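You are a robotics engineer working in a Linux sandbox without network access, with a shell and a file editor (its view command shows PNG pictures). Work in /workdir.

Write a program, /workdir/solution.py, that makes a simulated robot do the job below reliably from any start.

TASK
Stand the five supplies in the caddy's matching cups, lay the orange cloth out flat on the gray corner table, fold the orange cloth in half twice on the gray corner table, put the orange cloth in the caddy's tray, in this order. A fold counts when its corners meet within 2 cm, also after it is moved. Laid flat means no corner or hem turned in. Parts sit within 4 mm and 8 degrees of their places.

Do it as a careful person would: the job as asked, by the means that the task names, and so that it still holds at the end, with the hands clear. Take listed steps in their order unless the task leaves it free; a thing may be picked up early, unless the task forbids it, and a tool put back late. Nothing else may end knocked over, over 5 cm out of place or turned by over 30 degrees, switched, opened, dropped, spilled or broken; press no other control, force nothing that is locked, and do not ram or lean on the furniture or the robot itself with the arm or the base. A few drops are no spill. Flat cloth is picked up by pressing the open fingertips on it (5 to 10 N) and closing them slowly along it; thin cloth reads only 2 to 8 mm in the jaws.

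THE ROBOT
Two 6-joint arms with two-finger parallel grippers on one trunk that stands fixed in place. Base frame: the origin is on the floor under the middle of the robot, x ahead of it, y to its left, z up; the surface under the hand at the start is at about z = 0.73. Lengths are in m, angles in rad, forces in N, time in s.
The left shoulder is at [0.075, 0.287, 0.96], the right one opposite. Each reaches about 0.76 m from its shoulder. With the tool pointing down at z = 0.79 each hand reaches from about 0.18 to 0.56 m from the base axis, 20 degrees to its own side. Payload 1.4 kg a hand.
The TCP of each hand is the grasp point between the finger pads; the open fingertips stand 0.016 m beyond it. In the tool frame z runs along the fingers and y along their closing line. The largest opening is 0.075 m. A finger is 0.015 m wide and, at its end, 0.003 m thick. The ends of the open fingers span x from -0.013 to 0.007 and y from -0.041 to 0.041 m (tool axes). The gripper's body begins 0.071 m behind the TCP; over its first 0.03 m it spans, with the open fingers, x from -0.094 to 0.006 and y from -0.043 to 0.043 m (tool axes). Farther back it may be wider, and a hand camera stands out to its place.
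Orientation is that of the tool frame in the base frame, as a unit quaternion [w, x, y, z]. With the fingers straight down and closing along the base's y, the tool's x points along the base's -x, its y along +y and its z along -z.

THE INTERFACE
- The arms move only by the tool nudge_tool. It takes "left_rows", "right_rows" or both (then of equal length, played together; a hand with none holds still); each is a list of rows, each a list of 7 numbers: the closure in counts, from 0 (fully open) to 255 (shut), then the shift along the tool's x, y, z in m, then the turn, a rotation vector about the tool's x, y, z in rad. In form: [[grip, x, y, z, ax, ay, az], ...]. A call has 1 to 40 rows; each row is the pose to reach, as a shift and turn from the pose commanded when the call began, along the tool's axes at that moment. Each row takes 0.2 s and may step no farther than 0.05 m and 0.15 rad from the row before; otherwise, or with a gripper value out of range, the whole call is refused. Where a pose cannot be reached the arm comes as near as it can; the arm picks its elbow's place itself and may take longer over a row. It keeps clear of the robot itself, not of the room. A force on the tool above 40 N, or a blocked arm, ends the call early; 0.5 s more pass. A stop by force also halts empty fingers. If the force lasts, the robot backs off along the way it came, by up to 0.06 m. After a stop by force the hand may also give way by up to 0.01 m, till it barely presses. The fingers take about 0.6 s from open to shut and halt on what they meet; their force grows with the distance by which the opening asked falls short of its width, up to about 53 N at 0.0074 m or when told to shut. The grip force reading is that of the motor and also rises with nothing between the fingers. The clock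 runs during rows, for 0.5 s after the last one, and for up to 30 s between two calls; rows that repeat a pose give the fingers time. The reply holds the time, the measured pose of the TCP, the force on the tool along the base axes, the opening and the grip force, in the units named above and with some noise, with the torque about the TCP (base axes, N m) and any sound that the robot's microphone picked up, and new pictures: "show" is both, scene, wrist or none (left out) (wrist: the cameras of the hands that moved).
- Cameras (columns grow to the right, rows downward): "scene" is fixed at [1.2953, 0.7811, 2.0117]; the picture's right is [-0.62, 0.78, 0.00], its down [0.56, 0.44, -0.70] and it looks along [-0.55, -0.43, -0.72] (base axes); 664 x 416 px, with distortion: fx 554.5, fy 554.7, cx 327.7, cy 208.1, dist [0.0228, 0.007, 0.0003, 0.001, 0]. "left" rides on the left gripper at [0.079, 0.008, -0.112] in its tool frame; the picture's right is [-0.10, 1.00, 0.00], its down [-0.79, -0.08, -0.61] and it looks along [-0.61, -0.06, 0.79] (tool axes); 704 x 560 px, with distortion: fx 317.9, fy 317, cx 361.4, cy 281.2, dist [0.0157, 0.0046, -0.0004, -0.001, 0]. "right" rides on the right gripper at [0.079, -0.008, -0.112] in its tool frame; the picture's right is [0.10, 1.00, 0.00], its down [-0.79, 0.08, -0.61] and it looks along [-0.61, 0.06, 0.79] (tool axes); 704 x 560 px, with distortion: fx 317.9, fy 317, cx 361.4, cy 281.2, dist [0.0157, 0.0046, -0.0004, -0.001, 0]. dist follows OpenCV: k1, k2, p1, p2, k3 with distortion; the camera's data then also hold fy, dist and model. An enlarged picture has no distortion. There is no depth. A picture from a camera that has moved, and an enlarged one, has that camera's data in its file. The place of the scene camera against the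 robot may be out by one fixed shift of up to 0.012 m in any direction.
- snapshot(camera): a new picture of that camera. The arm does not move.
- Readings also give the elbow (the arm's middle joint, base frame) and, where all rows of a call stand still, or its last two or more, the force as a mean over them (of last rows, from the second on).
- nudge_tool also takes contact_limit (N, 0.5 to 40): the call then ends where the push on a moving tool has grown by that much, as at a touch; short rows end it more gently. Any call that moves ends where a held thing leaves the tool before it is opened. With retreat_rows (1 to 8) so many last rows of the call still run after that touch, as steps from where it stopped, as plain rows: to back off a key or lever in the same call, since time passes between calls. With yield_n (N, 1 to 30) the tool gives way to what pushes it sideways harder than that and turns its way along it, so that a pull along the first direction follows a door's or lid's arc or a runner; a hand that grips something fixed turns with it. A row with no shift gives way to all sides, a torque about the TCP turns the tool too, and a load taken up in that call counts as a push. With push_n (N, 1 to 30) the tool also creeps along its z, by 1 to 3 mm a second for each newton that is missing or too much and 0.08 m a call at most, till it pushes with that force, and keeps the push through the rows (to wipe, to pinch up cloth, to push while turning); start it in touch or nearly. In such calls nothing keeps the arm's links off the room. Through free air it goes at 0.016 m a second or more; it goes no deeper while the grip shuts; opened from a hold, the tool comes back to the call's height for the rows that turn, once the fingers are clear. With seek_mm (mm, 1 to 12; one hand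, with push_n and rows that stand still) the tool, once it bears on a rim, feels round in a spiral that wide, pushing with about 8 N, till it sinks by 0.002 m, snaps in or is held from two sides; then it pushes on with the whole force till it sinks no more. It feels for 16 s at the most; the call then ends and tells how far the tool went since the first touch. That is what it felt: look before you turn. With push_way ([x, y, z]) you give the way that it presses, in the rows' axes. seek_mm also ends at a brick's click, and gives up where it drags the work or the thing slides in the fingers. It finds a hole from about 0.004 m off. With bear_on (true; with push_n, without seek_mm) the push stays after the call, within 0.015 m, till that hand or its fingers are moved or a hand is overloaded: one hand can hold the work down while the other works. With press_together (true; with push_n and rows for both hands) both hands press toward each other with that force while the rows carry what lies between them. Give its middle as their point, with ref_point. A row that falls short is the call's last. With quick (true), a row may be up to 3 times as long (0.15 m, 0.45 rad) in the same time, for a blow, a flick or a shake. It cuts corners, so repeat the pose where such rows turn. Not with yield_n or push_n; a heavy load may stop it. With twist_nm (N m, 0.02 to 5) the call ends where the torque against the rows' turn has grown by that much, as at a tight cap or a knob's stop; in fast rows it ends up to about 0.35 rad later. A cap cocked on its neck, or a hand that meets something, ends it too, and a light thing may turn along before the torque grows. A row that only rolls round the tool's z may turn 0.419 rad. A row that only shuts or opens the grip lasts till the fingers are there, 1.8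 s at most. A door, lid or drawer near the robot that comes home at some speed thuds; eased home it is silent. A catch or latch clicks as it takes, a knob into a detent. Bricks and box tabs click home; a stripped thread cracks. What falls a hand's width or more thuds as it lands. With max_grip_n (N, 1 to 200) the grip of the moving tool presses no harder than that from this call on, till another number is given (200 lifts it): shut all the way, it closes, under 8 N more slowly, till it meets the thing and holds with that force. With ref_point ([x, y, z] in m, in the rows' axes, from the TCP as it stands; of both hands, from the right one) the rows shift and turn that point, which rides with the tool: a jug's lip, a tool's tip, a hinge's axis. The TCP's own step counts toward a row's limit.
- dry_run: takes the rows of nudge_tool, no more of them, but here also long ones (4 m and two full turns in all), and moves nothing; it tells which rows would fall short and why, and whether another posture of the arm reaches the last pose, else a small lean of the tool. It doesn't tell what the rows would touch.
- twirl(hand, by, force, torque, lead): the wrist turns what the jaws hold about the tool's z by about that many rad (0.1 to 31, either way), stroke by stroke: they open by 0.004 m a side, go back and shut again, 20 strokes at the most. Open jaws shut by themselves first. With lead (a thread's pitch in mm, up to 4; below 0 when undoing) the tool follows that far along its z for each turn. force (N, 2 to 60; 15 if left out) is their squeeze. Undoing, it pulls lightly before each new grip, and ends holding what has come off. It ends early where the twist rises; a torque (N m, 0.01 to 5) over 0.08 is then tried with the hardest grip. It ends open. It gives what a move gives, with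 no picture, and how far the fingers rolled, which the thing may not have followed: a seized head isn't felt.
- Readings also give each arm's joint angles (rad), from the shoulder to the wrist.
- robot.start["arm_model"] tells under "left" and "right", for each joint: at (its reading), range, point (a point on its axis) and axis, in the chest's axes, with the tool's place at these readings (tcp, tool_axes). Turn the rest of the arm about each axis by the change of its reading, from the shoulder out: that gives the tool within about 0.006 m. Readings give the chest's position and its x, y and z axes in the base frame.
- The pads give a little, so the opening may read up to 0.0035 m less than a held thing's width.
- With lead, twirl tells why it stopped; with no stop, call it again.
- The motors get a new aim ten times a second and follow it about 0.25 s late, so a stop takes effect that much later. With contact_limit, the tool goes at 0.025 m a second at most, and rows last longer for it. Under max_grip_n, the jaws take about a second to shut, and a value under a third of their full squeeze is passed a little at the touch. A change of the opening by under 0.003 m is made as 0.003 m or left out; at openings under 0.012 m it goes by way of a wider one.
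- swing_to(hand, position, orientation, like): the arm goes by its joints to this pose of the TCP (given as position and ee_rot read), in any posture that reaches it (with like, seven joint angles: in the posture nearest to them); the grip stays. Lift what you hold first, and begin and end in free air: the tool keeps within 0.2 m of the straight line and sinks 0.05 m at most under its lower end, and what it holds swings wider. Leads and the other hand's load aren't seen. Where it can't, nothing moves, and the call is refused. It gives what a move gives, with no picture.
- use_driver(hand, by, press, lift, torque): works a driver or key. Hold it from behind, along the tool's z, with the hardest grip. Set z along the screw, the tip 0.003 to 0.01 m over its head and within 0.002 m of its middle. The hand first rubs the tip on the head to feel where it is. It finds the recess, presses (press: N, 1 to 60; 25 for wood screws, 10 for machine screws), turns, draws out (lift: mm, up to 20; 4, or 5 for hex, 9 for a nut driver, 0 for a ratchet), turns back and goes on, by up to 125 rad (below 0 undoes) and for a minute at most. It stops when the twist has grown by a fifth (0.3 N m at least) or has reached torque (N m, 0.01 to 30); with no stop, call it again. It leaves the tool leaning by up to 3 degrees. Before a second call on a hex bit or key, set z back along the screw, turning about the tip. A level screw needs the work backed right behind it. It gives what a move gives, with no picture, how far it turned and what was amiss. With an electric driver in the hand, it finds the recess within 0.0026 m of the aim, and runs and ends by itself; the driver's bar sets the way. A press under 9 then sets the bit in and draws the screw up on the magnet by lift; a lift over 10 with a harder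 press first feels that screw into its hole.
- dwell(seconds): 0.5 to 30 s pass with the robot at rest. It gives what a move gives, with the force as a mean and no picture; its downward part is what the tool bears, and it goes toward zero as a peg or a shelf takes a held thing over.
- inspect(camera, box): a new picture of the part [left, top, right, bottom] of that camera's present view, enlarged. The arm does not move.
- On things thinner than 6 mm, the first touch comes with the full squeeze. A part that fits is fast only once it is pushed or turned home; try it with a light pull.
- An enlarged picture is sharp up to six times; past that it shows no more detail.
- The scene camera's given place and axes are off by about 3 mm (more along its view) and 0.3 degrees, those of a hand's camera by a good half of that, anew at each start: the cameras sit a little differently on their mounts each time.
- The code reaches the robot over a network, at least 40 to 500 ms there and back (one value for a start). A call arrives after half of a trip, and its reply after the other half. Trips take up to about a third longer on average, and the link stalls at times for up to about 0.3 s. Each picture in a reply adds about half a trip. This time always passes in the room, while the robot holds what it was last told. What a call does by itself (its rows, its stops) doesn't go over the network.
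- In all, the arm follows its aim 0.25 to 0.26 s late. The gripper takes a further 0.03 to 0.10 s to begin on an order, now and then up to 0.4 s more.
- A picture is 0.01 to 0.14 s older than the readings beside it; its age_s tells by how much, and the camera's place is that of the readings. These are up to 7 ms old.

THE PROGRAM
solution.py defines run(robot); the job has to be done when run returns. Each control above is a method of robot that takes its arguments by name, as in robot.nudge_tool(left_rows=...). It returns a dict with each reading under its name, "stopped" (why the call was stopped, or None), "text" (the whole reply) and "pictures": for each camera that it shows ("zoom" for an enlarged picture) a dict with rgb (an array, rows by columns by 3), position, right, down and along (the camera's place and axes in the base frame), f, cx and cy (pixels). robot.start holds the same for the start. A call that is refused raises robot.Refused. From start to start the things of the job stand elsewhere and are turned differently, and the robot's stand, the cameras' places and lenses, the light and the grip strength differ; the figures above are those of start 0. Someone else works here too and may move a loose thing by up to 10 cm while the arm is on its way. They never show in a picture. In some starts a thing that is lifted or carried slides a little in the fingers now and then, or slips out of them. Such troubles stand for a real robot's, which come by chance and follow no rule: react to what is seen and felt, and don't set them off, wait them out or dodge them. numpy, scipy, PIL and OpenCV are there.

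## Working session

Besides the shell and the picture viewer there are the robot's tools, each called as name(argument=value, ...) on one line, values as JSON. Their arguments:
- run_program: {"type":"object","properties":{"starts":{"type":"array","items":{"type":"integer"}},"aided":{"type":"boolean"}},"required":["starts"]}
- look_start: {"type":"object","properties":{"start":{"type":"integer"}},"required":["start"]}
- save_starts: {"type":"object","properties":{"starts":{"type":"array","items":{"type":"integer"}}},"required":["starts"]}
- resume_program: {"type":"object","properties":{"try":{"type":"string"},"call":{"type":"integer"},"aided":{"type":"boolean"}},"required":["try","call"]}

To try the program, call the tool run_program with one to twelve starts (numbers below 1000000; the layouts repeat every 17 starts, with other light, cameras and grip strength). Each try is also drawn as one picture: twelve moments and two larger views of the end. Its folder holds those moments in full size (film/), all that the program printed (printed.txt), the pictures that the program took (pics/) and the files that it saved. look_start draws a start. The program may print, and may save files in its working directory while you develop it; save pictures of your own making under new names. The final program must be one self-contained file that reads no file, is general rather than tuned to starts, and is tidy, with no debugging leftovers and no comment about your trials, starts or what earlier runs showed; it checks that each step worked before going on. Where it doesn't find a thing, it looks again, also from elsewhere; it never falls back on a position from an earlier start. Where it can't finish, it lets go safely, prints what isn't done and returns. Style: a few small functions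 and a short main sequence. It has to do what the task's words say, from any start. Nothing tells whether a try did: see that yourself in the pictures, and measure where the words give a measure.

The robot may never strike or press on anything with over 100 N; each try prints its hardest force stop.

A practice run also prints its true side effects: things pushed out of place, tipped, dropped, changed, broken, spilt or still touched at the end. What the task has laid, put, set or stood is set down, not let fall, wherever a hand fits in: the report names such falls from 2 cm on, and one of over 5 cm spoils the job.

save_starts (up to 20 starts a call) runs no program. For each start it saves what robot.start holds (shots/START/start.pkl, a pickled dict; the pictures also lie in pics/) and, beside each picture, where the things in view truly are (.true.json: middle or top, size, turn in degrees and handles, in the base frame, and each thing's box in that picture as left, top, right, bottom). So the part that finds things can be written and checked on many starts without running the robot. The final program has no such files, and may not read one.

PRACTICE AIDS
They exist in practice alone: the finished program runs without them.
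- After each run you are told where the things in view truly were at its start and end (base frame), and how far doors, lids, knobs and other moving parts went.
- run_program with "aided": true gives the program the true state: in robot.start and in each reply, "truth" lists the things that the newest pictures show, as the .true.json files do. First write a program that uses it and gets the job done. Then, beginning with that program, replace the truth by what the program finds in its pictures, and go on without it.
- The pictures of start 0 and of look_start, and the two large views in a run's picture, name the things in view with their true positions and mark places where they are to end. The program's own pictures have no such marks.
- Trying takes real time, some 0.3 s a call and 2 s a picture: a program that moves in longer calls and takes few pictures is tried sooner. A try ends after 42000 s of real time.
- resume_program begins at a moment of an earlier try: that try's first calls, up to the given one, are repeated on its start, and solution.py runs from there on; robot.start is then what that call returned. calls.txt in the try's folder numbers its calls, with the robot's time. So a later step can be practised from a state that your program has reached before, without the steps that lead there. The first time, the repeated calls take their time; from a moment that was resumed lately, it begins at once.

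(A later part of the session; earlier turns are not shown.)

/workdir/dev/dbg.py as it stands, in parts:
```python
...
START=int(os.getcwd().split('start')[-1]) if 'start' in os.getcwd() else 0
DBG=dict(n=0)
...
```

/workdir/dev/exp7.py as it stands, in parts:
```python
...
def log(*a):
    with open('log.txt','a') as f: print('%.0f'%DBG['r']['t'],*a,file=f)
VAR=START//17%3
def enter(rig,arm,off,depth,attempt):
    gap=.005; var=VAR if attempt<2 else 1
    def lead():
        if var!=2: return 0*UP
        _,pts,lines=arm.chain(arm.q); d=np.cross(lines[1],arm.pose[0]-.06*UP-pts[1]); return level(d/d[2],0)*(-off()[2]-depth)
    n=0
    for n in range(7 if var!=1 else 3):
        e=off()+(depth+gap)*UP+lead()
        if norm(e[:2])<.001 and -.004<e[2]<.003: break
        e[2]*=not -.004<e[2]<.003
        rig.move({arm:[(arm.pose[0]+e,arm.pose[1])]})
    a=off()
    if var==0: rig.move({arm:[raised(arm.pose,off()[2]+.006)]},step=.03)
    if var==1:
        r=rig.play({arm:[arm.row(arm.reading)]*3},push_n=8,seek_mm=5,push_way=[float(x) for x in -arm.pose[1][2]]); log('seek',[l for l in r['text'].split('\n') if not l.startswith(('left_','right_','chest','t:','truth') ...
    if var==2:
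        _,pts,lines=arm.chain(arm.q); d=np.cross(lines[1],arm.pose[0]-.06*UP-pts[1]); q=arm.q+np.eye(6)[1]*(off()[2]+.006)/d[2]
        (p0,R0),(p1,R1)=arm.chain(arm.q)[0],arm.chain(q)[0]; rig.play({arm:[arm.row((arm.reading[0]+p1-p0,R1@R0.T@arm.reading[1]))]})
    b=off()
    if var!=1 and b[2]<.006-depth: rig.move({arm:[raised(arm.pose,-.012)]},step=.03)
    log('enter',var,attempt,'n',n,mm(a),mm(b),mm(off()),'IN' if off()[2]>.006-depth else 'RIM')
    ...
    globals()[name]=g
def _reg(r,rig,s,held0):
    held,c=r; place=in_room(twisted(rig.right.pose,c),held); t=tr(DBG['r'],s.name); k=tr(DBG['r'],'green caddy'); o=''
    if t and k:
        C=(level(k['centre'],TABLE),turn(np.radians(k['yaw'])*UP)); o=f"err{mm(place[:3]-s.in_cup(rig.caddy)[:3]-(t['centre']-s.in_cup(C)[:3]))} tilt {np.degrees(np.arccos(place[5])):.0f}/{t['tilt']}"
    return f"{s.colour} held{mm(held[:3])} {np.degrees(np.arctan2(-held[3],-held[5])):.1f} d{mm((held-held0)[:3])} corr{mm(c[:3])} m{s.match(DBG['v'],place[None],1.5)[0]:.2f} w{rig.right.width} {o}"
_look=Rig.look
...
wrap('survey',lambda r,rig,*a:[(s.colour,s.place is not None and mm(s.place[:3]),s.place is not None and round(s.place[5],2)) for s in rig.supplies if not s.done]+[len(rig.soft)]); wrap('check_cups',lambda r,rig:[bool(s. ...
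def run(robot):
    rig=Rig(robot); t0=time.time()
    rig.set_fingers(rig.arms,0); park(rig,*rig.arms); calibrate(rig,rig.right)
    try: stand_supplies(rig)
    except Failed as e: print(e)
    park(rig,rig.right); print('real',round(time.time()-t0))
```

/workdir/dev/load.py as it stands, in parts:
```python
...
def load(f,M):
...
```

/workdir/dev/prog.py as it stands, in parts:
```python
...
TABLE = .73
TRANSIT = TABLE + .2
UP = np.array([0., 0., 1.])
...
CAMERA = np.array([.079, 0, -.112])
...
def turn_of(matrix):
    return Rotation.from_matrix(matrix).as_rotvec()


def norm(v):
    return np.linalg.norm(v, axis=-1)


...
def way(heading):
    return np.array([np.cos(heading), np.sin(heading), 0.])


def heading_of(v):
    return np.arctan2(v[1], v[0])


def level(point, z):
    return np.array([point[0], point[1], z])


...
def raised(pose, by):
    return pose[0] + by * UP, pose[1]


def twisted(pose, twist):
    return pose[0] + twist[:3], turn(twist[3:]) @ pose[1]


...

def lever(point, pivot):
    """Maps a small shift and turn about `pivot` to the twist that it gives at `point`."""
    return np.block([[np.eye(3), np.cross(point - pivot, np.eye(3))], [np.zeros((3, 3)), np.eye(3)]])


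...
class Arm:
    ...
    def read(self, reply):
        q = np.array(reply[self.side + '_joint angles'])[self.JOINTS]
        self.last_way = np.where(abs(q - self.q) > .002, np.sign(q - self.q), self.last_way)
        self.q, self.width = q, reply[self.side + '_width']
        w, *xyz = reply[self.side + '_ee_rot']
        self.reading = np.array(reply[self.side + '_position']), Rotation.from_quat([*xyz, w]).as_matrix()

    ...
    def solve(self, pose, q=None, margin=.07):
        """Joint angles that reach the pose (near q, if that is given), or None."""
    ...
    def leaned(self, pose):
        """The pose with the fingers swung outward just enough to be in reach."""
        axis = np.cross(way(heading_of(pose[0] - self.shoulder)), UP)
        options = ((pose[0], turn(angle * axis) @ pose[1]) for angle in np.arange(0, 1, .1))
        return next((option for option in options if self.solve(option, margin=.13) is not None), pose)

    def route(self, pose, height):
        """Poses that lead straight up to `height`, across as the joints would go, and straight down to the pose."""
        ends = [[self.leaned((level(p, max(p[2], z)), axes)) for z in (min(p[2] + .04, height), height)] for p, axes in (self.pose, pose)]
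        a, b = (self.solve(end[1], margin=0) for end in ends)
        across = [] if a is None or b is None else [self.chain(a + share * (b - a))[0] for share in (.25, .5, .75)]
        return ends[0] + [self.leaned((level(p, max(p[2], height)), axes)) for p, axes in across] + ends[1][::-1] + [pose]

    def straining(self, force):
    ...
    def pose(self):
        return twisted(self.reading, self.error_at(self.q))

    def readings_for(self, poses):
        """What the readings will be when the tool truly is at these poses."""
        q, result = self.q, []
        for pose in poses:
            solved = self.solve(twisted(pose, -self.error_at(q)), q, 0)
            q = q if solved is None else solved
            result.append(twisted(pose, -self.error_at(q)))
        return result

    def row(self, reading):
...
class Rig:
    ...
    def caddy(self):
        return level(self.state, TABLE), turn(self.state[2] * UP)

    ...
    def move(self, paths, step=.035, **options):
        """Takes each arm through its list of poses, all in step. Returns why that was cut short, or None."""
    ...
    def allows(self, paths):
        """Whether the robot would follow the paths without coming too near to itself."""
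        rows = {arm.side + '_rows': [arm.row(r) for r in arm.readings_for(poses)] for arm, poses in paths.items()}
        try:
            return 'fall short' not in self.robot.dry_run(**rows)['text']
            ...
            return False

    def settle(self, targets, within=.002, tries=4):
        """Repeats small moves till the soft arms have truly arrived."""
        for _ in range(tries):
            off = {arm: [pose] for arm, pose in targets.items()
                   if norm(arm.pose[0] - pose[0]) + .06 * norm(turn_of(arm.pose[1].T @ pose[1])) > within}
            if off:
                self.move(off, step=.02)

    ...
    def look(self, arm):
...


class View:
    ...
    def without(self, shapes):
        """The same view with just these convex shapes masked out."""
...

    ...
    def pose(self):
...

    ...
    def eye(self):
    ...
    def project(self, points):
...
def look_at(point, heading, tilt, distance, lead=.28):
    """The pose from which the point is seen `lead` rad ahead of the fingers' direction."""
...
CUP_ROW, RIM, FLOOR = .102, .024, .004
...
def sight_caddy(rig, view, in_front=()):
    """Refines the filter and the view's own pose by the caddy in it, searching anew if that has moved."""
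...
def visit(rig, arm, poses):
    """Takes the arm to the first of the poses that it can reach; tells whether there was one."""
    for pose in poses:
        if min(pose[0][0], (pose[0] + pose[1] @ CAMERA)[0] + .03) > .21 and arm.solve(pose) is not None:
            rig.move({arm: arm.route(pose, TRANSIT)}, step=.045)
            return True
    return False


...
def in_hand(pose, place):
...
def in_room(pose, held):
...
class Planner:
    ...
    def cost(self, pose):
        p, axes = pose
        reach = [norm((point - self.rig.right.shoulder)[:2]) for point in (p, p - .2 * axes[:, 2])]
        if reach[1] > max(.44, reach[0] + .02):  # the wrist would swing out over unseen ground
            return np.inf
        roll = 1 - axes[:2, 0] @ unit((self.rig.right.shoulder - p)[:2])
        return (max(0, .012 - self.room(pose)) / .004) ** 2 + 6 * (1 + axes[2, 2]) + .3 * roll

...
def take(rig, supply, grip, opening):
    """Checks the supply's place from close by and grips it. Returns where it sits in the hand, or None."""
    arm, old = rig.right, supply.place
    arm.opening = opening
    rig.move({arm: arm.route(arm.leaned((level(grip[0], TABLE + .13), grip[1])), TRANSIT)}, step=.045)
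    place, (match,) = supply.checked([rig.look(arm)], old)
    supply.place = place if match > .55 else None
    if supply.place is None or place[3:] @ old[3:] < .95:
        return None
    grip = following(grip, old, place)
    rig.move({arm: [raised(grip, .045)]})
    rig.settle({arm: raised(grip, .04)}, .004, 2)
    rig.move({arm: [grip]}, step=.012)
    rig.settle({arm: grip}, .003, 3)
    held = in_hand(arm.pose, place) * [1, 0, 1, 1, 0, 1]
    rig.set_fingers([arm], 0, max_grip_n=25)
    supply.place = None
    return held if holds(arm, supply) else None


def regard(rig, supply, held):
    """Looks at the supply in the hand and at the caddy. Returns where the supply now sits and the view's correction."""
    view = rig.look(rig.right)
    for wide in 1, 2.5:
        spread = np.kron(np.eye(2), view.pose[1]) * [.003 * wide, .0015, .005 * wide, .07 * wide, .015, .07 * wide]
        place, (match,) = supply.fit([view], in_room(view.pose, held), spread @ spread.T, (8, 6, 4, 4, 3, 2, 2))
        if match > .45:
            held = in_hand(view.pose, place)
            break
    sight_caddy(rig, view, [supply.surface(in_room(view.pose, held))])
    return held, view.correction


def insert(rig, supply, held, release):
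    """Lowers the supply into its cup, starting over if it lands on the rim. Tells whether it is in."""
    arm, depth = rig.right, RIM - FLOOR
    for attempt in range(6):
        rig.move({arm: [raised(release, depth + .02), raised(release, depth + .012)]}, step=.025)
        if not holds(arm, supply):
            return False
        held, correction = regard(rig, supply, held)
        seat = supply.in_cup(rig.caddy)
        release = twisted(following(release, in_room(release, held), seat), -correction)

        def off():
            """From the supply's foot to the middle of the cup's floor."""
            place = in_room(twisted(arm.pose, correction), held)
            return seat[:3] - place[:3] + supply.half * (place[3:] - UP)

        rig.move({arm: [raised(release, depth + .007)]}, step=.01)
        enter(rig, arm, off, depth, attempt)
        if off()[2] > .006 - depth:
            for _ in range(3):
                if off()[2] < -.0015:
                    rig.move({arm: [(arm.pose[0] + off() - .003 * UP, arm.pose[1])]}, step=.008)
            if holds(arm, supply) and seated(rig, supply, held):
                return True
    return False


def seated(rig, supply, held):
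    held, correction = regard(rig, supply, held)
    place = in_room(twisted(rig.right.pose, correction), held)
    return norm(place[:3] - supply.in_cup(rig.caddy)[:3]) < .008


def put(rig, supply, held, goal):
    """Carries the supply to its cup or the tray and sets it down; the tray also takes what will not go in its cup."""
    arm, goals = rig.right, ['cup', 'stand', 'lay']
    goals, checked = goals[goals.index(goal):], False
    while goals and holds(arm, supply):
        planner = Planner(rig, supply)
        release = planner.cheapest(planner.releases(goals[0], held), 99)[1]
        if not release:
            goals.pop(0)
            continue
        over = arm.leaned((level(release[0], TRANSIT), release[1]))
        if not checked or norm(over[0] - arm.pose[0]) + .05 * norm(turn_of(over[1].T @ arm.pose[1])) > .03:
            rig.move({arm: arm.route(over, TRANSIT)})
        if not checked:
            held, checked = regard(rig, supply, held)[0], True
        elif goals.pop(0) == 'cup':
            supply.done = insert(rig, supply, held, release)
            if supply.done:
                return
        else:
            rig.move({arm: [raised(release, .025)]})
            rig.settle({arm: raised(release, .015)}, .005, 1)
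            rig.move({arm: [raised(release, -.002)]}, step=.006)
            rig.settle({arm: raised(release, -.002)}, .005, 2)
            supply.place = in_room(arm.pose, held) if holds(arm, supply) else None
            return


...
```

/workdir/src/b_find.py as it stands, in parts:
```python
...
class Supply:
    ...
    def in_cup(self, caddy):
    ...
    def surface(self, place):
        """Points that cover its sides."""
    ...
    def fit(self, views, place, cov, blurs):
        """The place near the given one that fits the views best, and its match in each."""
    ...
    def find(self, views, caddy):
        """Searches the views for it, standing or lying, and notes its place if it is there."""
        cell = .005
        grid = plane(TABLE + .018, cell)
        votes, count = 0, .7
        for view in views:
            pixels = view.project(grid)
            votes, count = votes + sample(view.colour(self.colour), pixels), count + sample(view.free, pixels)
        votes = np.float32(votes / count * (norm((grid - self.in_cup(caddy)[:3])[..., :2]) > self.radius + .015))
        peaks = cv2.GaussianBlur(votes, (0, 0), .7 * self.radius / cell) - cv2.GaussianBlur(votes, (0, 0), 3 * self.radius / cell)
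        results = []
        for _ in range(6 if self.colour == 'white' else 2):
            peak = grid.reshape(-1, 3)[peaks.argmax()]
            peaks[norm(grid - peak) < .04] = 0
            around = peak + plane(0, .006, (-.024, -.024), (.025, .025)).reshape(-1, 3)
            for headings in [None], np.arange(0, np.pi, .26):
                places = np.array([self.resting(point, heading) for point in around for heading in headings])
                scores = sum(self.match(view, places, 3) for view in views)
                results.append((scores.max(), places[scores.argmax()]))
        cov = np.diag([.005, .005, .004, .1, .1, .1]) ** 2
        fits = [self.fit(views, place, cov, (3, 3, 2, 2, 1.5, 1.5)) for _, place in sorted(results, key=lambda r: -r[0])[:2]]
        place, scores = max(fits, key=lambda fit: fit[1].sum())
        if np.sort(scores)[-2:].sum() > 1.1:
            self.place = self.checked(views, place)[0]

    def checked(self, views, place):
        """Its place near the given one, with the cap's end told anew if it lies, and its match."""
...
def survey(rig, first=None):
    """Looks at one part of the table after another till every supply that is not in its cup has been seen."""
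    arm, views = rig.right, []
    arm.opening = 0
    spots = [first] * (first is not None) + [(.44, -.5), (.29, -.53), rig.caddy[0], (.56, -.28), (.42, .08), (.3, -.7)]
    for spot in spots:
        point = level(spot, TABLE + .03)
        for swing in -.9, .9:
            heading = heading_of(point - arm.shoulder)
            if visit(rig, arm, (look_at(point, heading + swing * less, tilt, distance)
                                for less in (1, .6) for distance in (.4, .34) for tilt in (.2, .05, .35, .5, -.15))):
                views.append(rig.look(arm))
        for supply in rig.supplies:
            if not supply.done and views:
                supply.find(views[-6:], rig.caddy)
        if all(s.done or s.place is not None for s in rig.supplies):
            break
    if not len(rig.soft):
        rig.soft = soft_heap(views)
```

View /workdir/dev/s1.png

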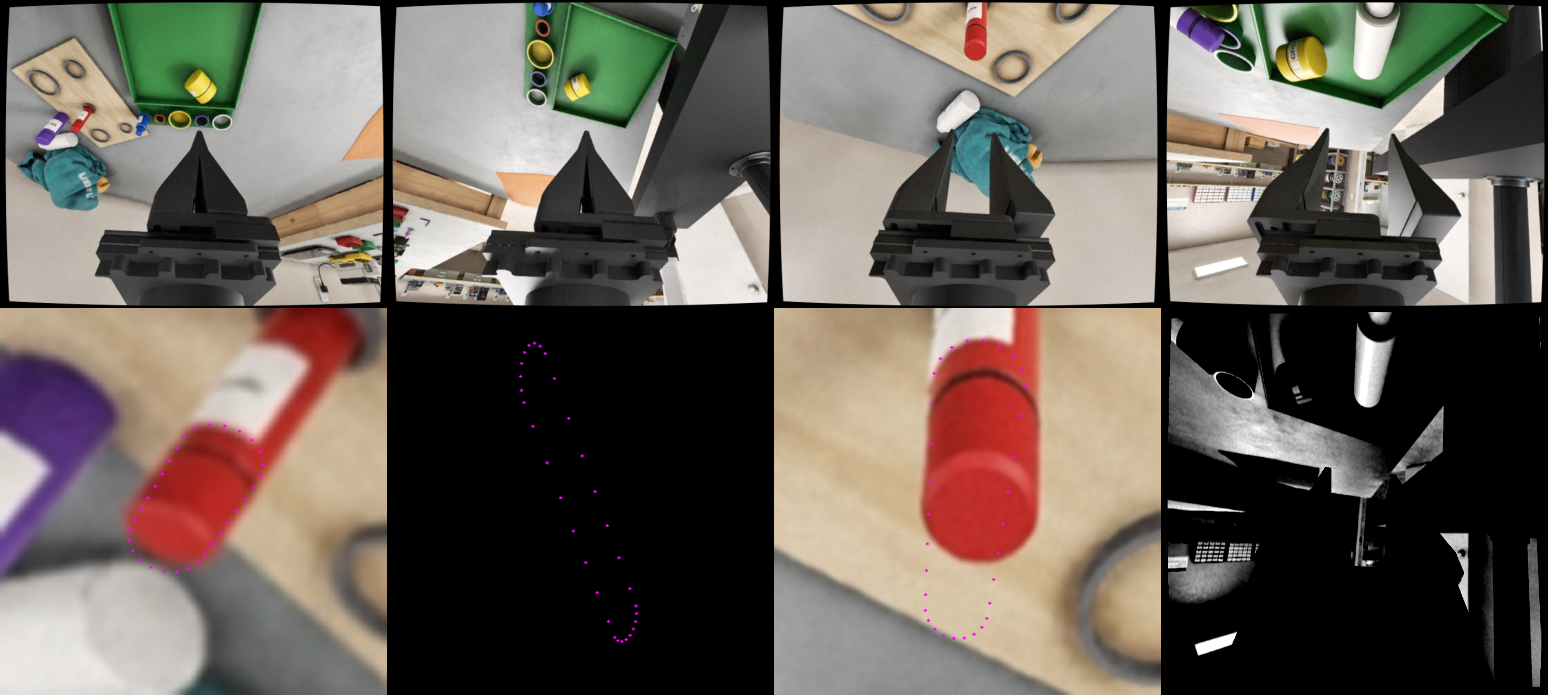

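```bash
cd /workdir; python3 - <<'E'
s=open('src/b_find.py').read()
s=s.replace("if np.sort(scores)[-2:].sum() > 1.1:","if (scores > .5).sum() >= 2:")
s=s.replace("if not supply.done and views:","if not supply.done and len(views) > 1:")
open('src/b_find.py','w').write(s)
s=open('src/a_base.py').read()
s=s.replace('''        if min(pose[0][0], (pose[0] + pose[1] @ CAMERA)[0] + .03) > .21 and arm.solve(pose) is not None:
            rig.move({arm: arm.route(pose, TRANSIT)}, step=.045)
            return True
''','''        path = arm.solve(pose) is not None and {arm: arm.route(pose, TRANSIT)}
        if path and rig.allows(path):
            rig.move(path, step=.045)
            return True
''')
s=s.replace('''        return ends[0] + [self.leaned((level(p, max(p[2], height)), axes)) for p, axes in across] + ends[1][::-1] + [pose]
''','''        stops = ends[0] + [self.leaned((level(p, max(p[2], height)), axes)) for p, axes in across] + ends[1][::-1] + [pose]
        return [b for a, b in zip([self.pose] + stops, stops) if apart(a, b) > .001] or [pose]
''')
s=s.replace('''def lever(''','''def apart(a, b):
    """How far two poses differ, a turn of 1 rad counting as 6 cm."""
    return norm(a[0] - b[0]) + .06 * norm(turn_of(a[1].T @ b[1]))


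def lever(''')
s=s.replace('''            off = {arm: [pose] for arm, pose in targets.items()
                   if norm(arm.pose[0] - pose[0]) + .06 * norm(turn_of(arm.pose[1].T @ pose[1])) > within}
''','''            off = {arm: [pose] for arm, pose in targets.items() if apart(arm.pose, pose) > within}
''')
open('src/a_base.py','w').write(s)
s=open('src/c_plan.py').read()
s=s.replace("+ 6 * (1 + axes[2, 2]) + .3 * roll","+ 6 * (1 + axes[2, 2]) + .3 * roll + 3 * apart((p, self.rig.right.pose[1]), pose)")
open('src/c_plan.py','w').write(s)
s=open('src/d_supplies.py').read()
s=s.replace('''    arm.opening = opening
    rig.move({arm: arm.route(arm.leaned((level(grip[0], TABLE + .13), grip[1])), TRANSIT)}, step=.045)
    place, (match,) = supply.checked([rig.look(arm)], old)
    supply.place = place if match > .55 else None
''','''    arm.opening, heading = opening, heading_of(-grip[1][:, 0])
    radial, tilt = heading_of(grip[0] - arm.shoulder), np.clip(np.arcsin(-grip[1][2, 0]), 0, .2)
    visit(rig, arm, (look_at(level(old, max(old[2], TABLE + .03)), h, tilt + more, .24, .3)
                     for h in (heading, radial) for more in (0, .15, .3, .45)))
    place, (match,) = supply.checked([rig.look(arm)], old)
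    supply.place = place if match > (.6 if supply.colour == 'white' else .7) else None
''')
s=s.replace('''    rig.move({arm: [raised(grip, .045)]})
''','''    rig.move({arm: [arm.leaned((level(grip[0], TABLE + .13), grip[1])), raised(grip, .04)]})
''')
a=s.index("def regard"); b=s.index("def insert")
s=s[:a]+'''def regard(rig, supply, held, sunk=False):
    """Looks at the supply in the hand and at the caddy. Returns where the supply now sits and the view's correction."""
    view = rig.look(rig.right)
    rim = supply.in_cup(rig.caddy)[:3] + (RIM - FLOOR - supply.half) * UP
    cup = rim + (supply.radius + .007) * np.array([way(angle) for angle in np.arange(12) * np.pi / 6])
    bare, fits = view.without([view.project(np.r_[cup, cup - RIM * UP])] if sunk else []), []
    for wide in .4, 1, 2.5:
        spread = np.kron(np.eye(2), view.pose[1]) * [.003 * wide, .0015, .005 * wide, .06 * wide, .015, .06 * wide]
        place, (match,) = supply.fit([bare], in_room(view.pose, held), spread @ spread.T, (6, 4, 4, 3, 2, 2))
        fits.append((match - .03 * wide, in_hand(view.pose, place)))
    match, found = max(fits, key=lambda fit: fit[0])
    held = found if match > .35 else held
    sight_caddy(rig, view, [supply.surface(in_room(view.pose, held))])
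    return held, view.correction


'''+s[b:]
a=s.index("def seated"); b=s.index("def put")
s=s[:a]+'''def seated(rig, supply, held):
    held, correction = regard(rig, supply, held, sunk=True)
    off = in_room(twisted(rig.right.pose, correction), held)[:3] - supply.in_cup(rig.caddy)[:3]
    return off[2] < .008 and norm(off[:2]) < .01


'''+s[b:]
s=s.replace("norm(over[0] - arm.pose[0]) + .05 * norm(turn_of(over[1].T @ arm.pose[1])) > .03","apart(over, arm.pose) > .04")
s=s.replace("for attempt in range(6):","for attempt in range(5):")
open('src/d_supplies.py','w').write(s)
s=open('dev/exp7.py').read()
s=s.replace("VAR=START//17%3","VAR=START//17%2*2").replace("var=VAR if attempt<2 else 1","var=VAR").replace("def _reg(r,rig,s,held0):","def _reg(r,rig,s,held0,**k):").replace("s.match(DBG['v'],","s.match(DBG['v'].without([]),")
s=s.replace("def run(robot):","def run_supplies(robot):")
open('dev/exp7.py','w').write(s)
s=open('dev/dbg.py').read()
s=s.replace("    return r\nRig.call","    if r['t']>DBG.get('cap',400): raise TimeUp()\n    return r\nclass TimeUp(Exception): pass\nRig.call")
open('dev/dbg.py','w').write(s)
E
dev/mk.sh
python3 dev/u5.py 3 16; python3 - <<'E'
import json,glob
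for s in range(17):
    T={}
    for f in glob.glob(f'/workdir/shots/{s}/pics/*.true.json'):
        for t in json.load(open(f))['things']: T[t['name']]=t
    c=T['orange cloth']; t=T['gray corner table']['top']; k=T['green caddy']
    print(s,'T',t[:2],'caddy',k['centre'][:2],k['yaw'],'cloth',[[int(1e3*x) for x in p[:2]] for p in c['own_corners']],int(1e3*min(p[2] for p in c['own_corners'])))
E
```

```text
3|y cup 1 t9 r15/11|r cup 0 t0 r15/12|p cup 0 t0 r30/11|b lay 11 t0/0 r19/23|b stand 8 t44/46 r15/5|b cup 0 t0 r30/12|w lay 11 t0/0 r27/30|w stand 4 t49/41 r17/12|w cup 0 t0 r30/15|5s|66
16|b cup 1 t0 r30/13|y cup 1 t17 r12/12|r cup 2 t26 r29/9|w cup 1 t26 r30/26|p cup 3 t34 r30/9|3s|42
0 T [0.456, -0.085] caddy [0.383, -0.144] -97.0 cloth [[410, 551], [387, 249], [689, 220], [709, 519]] 714
1 T [0.526, -0.156] caddy [0.437, -0.204] -76.0 cloth [[365, 441], [461, 155], [751, 246], [655, 532]] 731
2 T [0.456, -0.226] caddy [0.367, -0.24] -72.0 cloth [[323, 438], [322, 136], [626, 129], [626, 431]] 731
3 T [0.42, -0.191] caddy [0.33, -0.234] -78.0 cloth [[356, 471], [233, 195], [508, 66], [630, 342]] 731
4 T [0.491, -0.12] caddy [0.433, -0.077] -71.0 cloth [[425, 499], [411, 197], [714, 177], [728, 479]] 731
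5 T [0.456, -0.156] caddy [0.367, -0.172] -87.0 cloth [[262, 392], [379, 113], [661, 224], [545, 503]] 731
6 T [0.491, -0.12] caddy [0.414, -0.076] -111.0 cloth [[451, 501], [396, 204], [694, 144], [748, 441]] 731
7 T [0.456, -0.156] caddy [0.366, -0.118] -70.0 cloth [[301, 465], [315, 163], [619, 172], [604, 474]] 731
8 T [0.42, -0.191] caddy [0.349, -0.195] -96.0 cloth [[389, 480], [354, 179], [655, 138], [662, 410]] 674
9 T [0.456, -0.156] caddy [0.37, -0.129] -68.0 cloth [[386, 485], [400, 183], [704, 192], [672, 476]] 689
10 T [0.456, -0.156] caddy [0.381, -0.235] -94.0 cloth [[298, 491], [330, 190], [633, 217], [600, 517]] 731
11 T [0.42, -0.191] caddy [0.324, -0.187] -94.0 cloth [[289, 461], [272, 160], [575, 137], [591, 439]] 731
12 T [0.526, -0.156] caddy [0.464, -0.186] -77.0 cloth [[380, 469], [376, 167], [679, 157], [683, 459]] 731
13 T [0.456, -0.226] caddy [0.367, -0.285] -89.0 cloth [[405, 424], [364, 125], [664, 77], [705, 376]] 723
14 T [0.42, -0.191] caddy [0.348, -0.216] -102.0 cloth [[375, 432], [387, 130], [690, 136], [660, 419]] 685
15 T [0.491, -0.12] caddy [0.416, -0.181] -91.0 cloth [[349, 539], [368, 237], [671, 250], [652, 551]] 731
16 T [0.526, -0.085] caddy [0.476, -0.137] -84.0 cloth [[350, 516], [422, 223], [718, 291], [645, 584]] 731
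```

```bash
cd /workdir; ls runs/010_start3 runs/010_start20 runs/009_start3; python3 dev/sheet.py dev/s2.png 4 0.55 runs/010_start3/z0[1-4]*.jpg runs/010_start20/z0[1-4]*.jpg runs/010_start37/z0[1-4]*.jpg
```

```text
runs/009_start3:
calls.txt
film
film.png
pics
printed.txt
solution.py
trace.txt
z01_flat.jpg
z02_f1_up.jpg
z03_f1_down.jpg
z04_one.jpg
z05_f2_up.jpg
z06_f2_down.jpg
z07_two.jpg
z08_end.jpg

runs/010_start20:
calls.txt
film
film.png
pics
printed.txt
solution.py
trace.txt
z01_flat.jpg
z02_f1_up.jpg
z03_f1_down.jpg
z04_one.jpg
z05_try.jpg
z06_try.jpg
z07_try.jpg
z08_try.jpg

runs/010_start3:
calls.txt
film
film.png
pics
printed.txt
solution.py
trace.txt
z01_flat.jpg
z02_f1_up.jpg
z03_f1_down.jpg
z04_one.jpg
z05_try.jpg
z06_try.jpg
z07_try.jpg
z08_try.jpg
```

View /workdir/dev/s2.png

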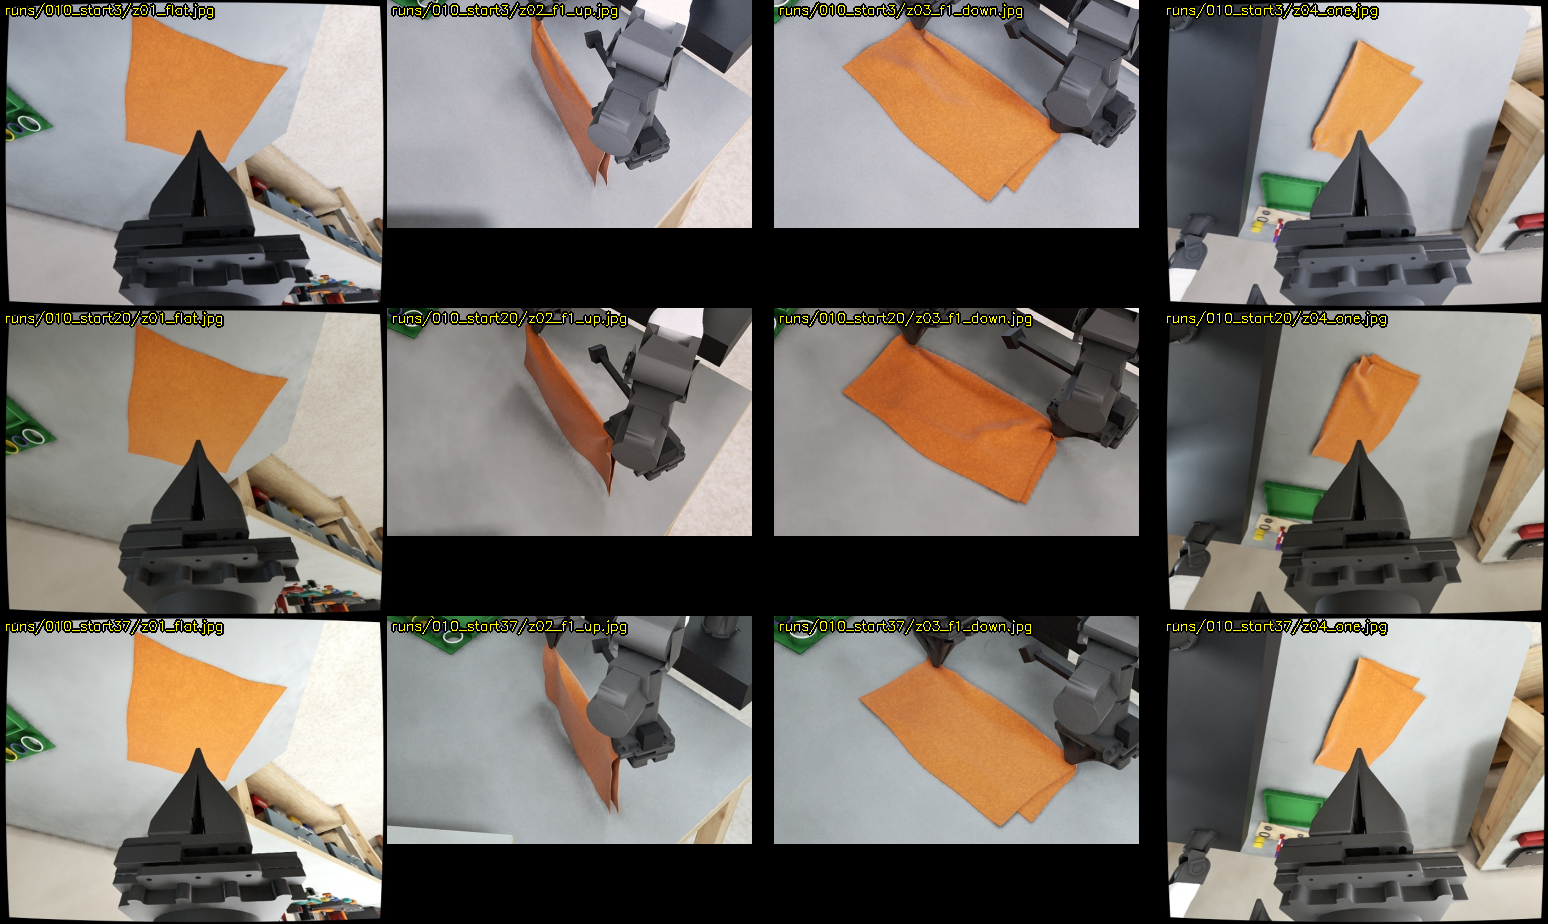

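```bash
cd /workdir; ls; ls src dev runs | head -100; wc -l src/*.py; cat dev/mk.sh
```

```text
dev
pics
runs
shots
solution.py
src
start0
dev:
cal.pkl
core.py
dbg.py
exp1.py
exp2.py
exp3.py
exp4.py
exp5.py
exp6.py
exp7.py
fit3.pkl
free3.pkl
g1.py
lib0.py
load.py
m1.py
m10.py
m11.py
m12.py
m2.py
m3.py
m4.py
m5.py
m6.py
m7.py
m8.py
m9.py
mk.sh
mock.py
ortho.py
prog.py
s1.png
s2.png
sheet.py
t1.py
t2.py
u1.py
u2.py
u3.py
u4.py
u5.py
u6.py
u7.py
u8.py
u9.py

runs:
002_start0
003_start0
004_start7
005_start1
005_start11
005_start2
005_start5
006_start20
006_start3
006_start37
006_start54
006_start71
006_start88
007_start3
008_start3
009_start3
010_start20
010_start3
010_start37
010_start54
010_start71
010_start88
011_start20
011_start3
011_start37
011_start54
011_start71
011_start88
012_start0
013_start10
013_start11
013_start13
013_start14
013_start15
013_start2
013_start3
013_start4
013_start5
013_start6
013_start8
013_start9
014_start0

src:
a_base.py
b_find.py
c_plan.py
d_supplies.py
  547 src/a_base.py
  162 src/b_find.py
  103 src/c_plan.py
  160 src/d_supplies.py
  972 total
#!/bin/bash
cd /workdir; cat src/[a-z]_*.py > dev/prog.py
```

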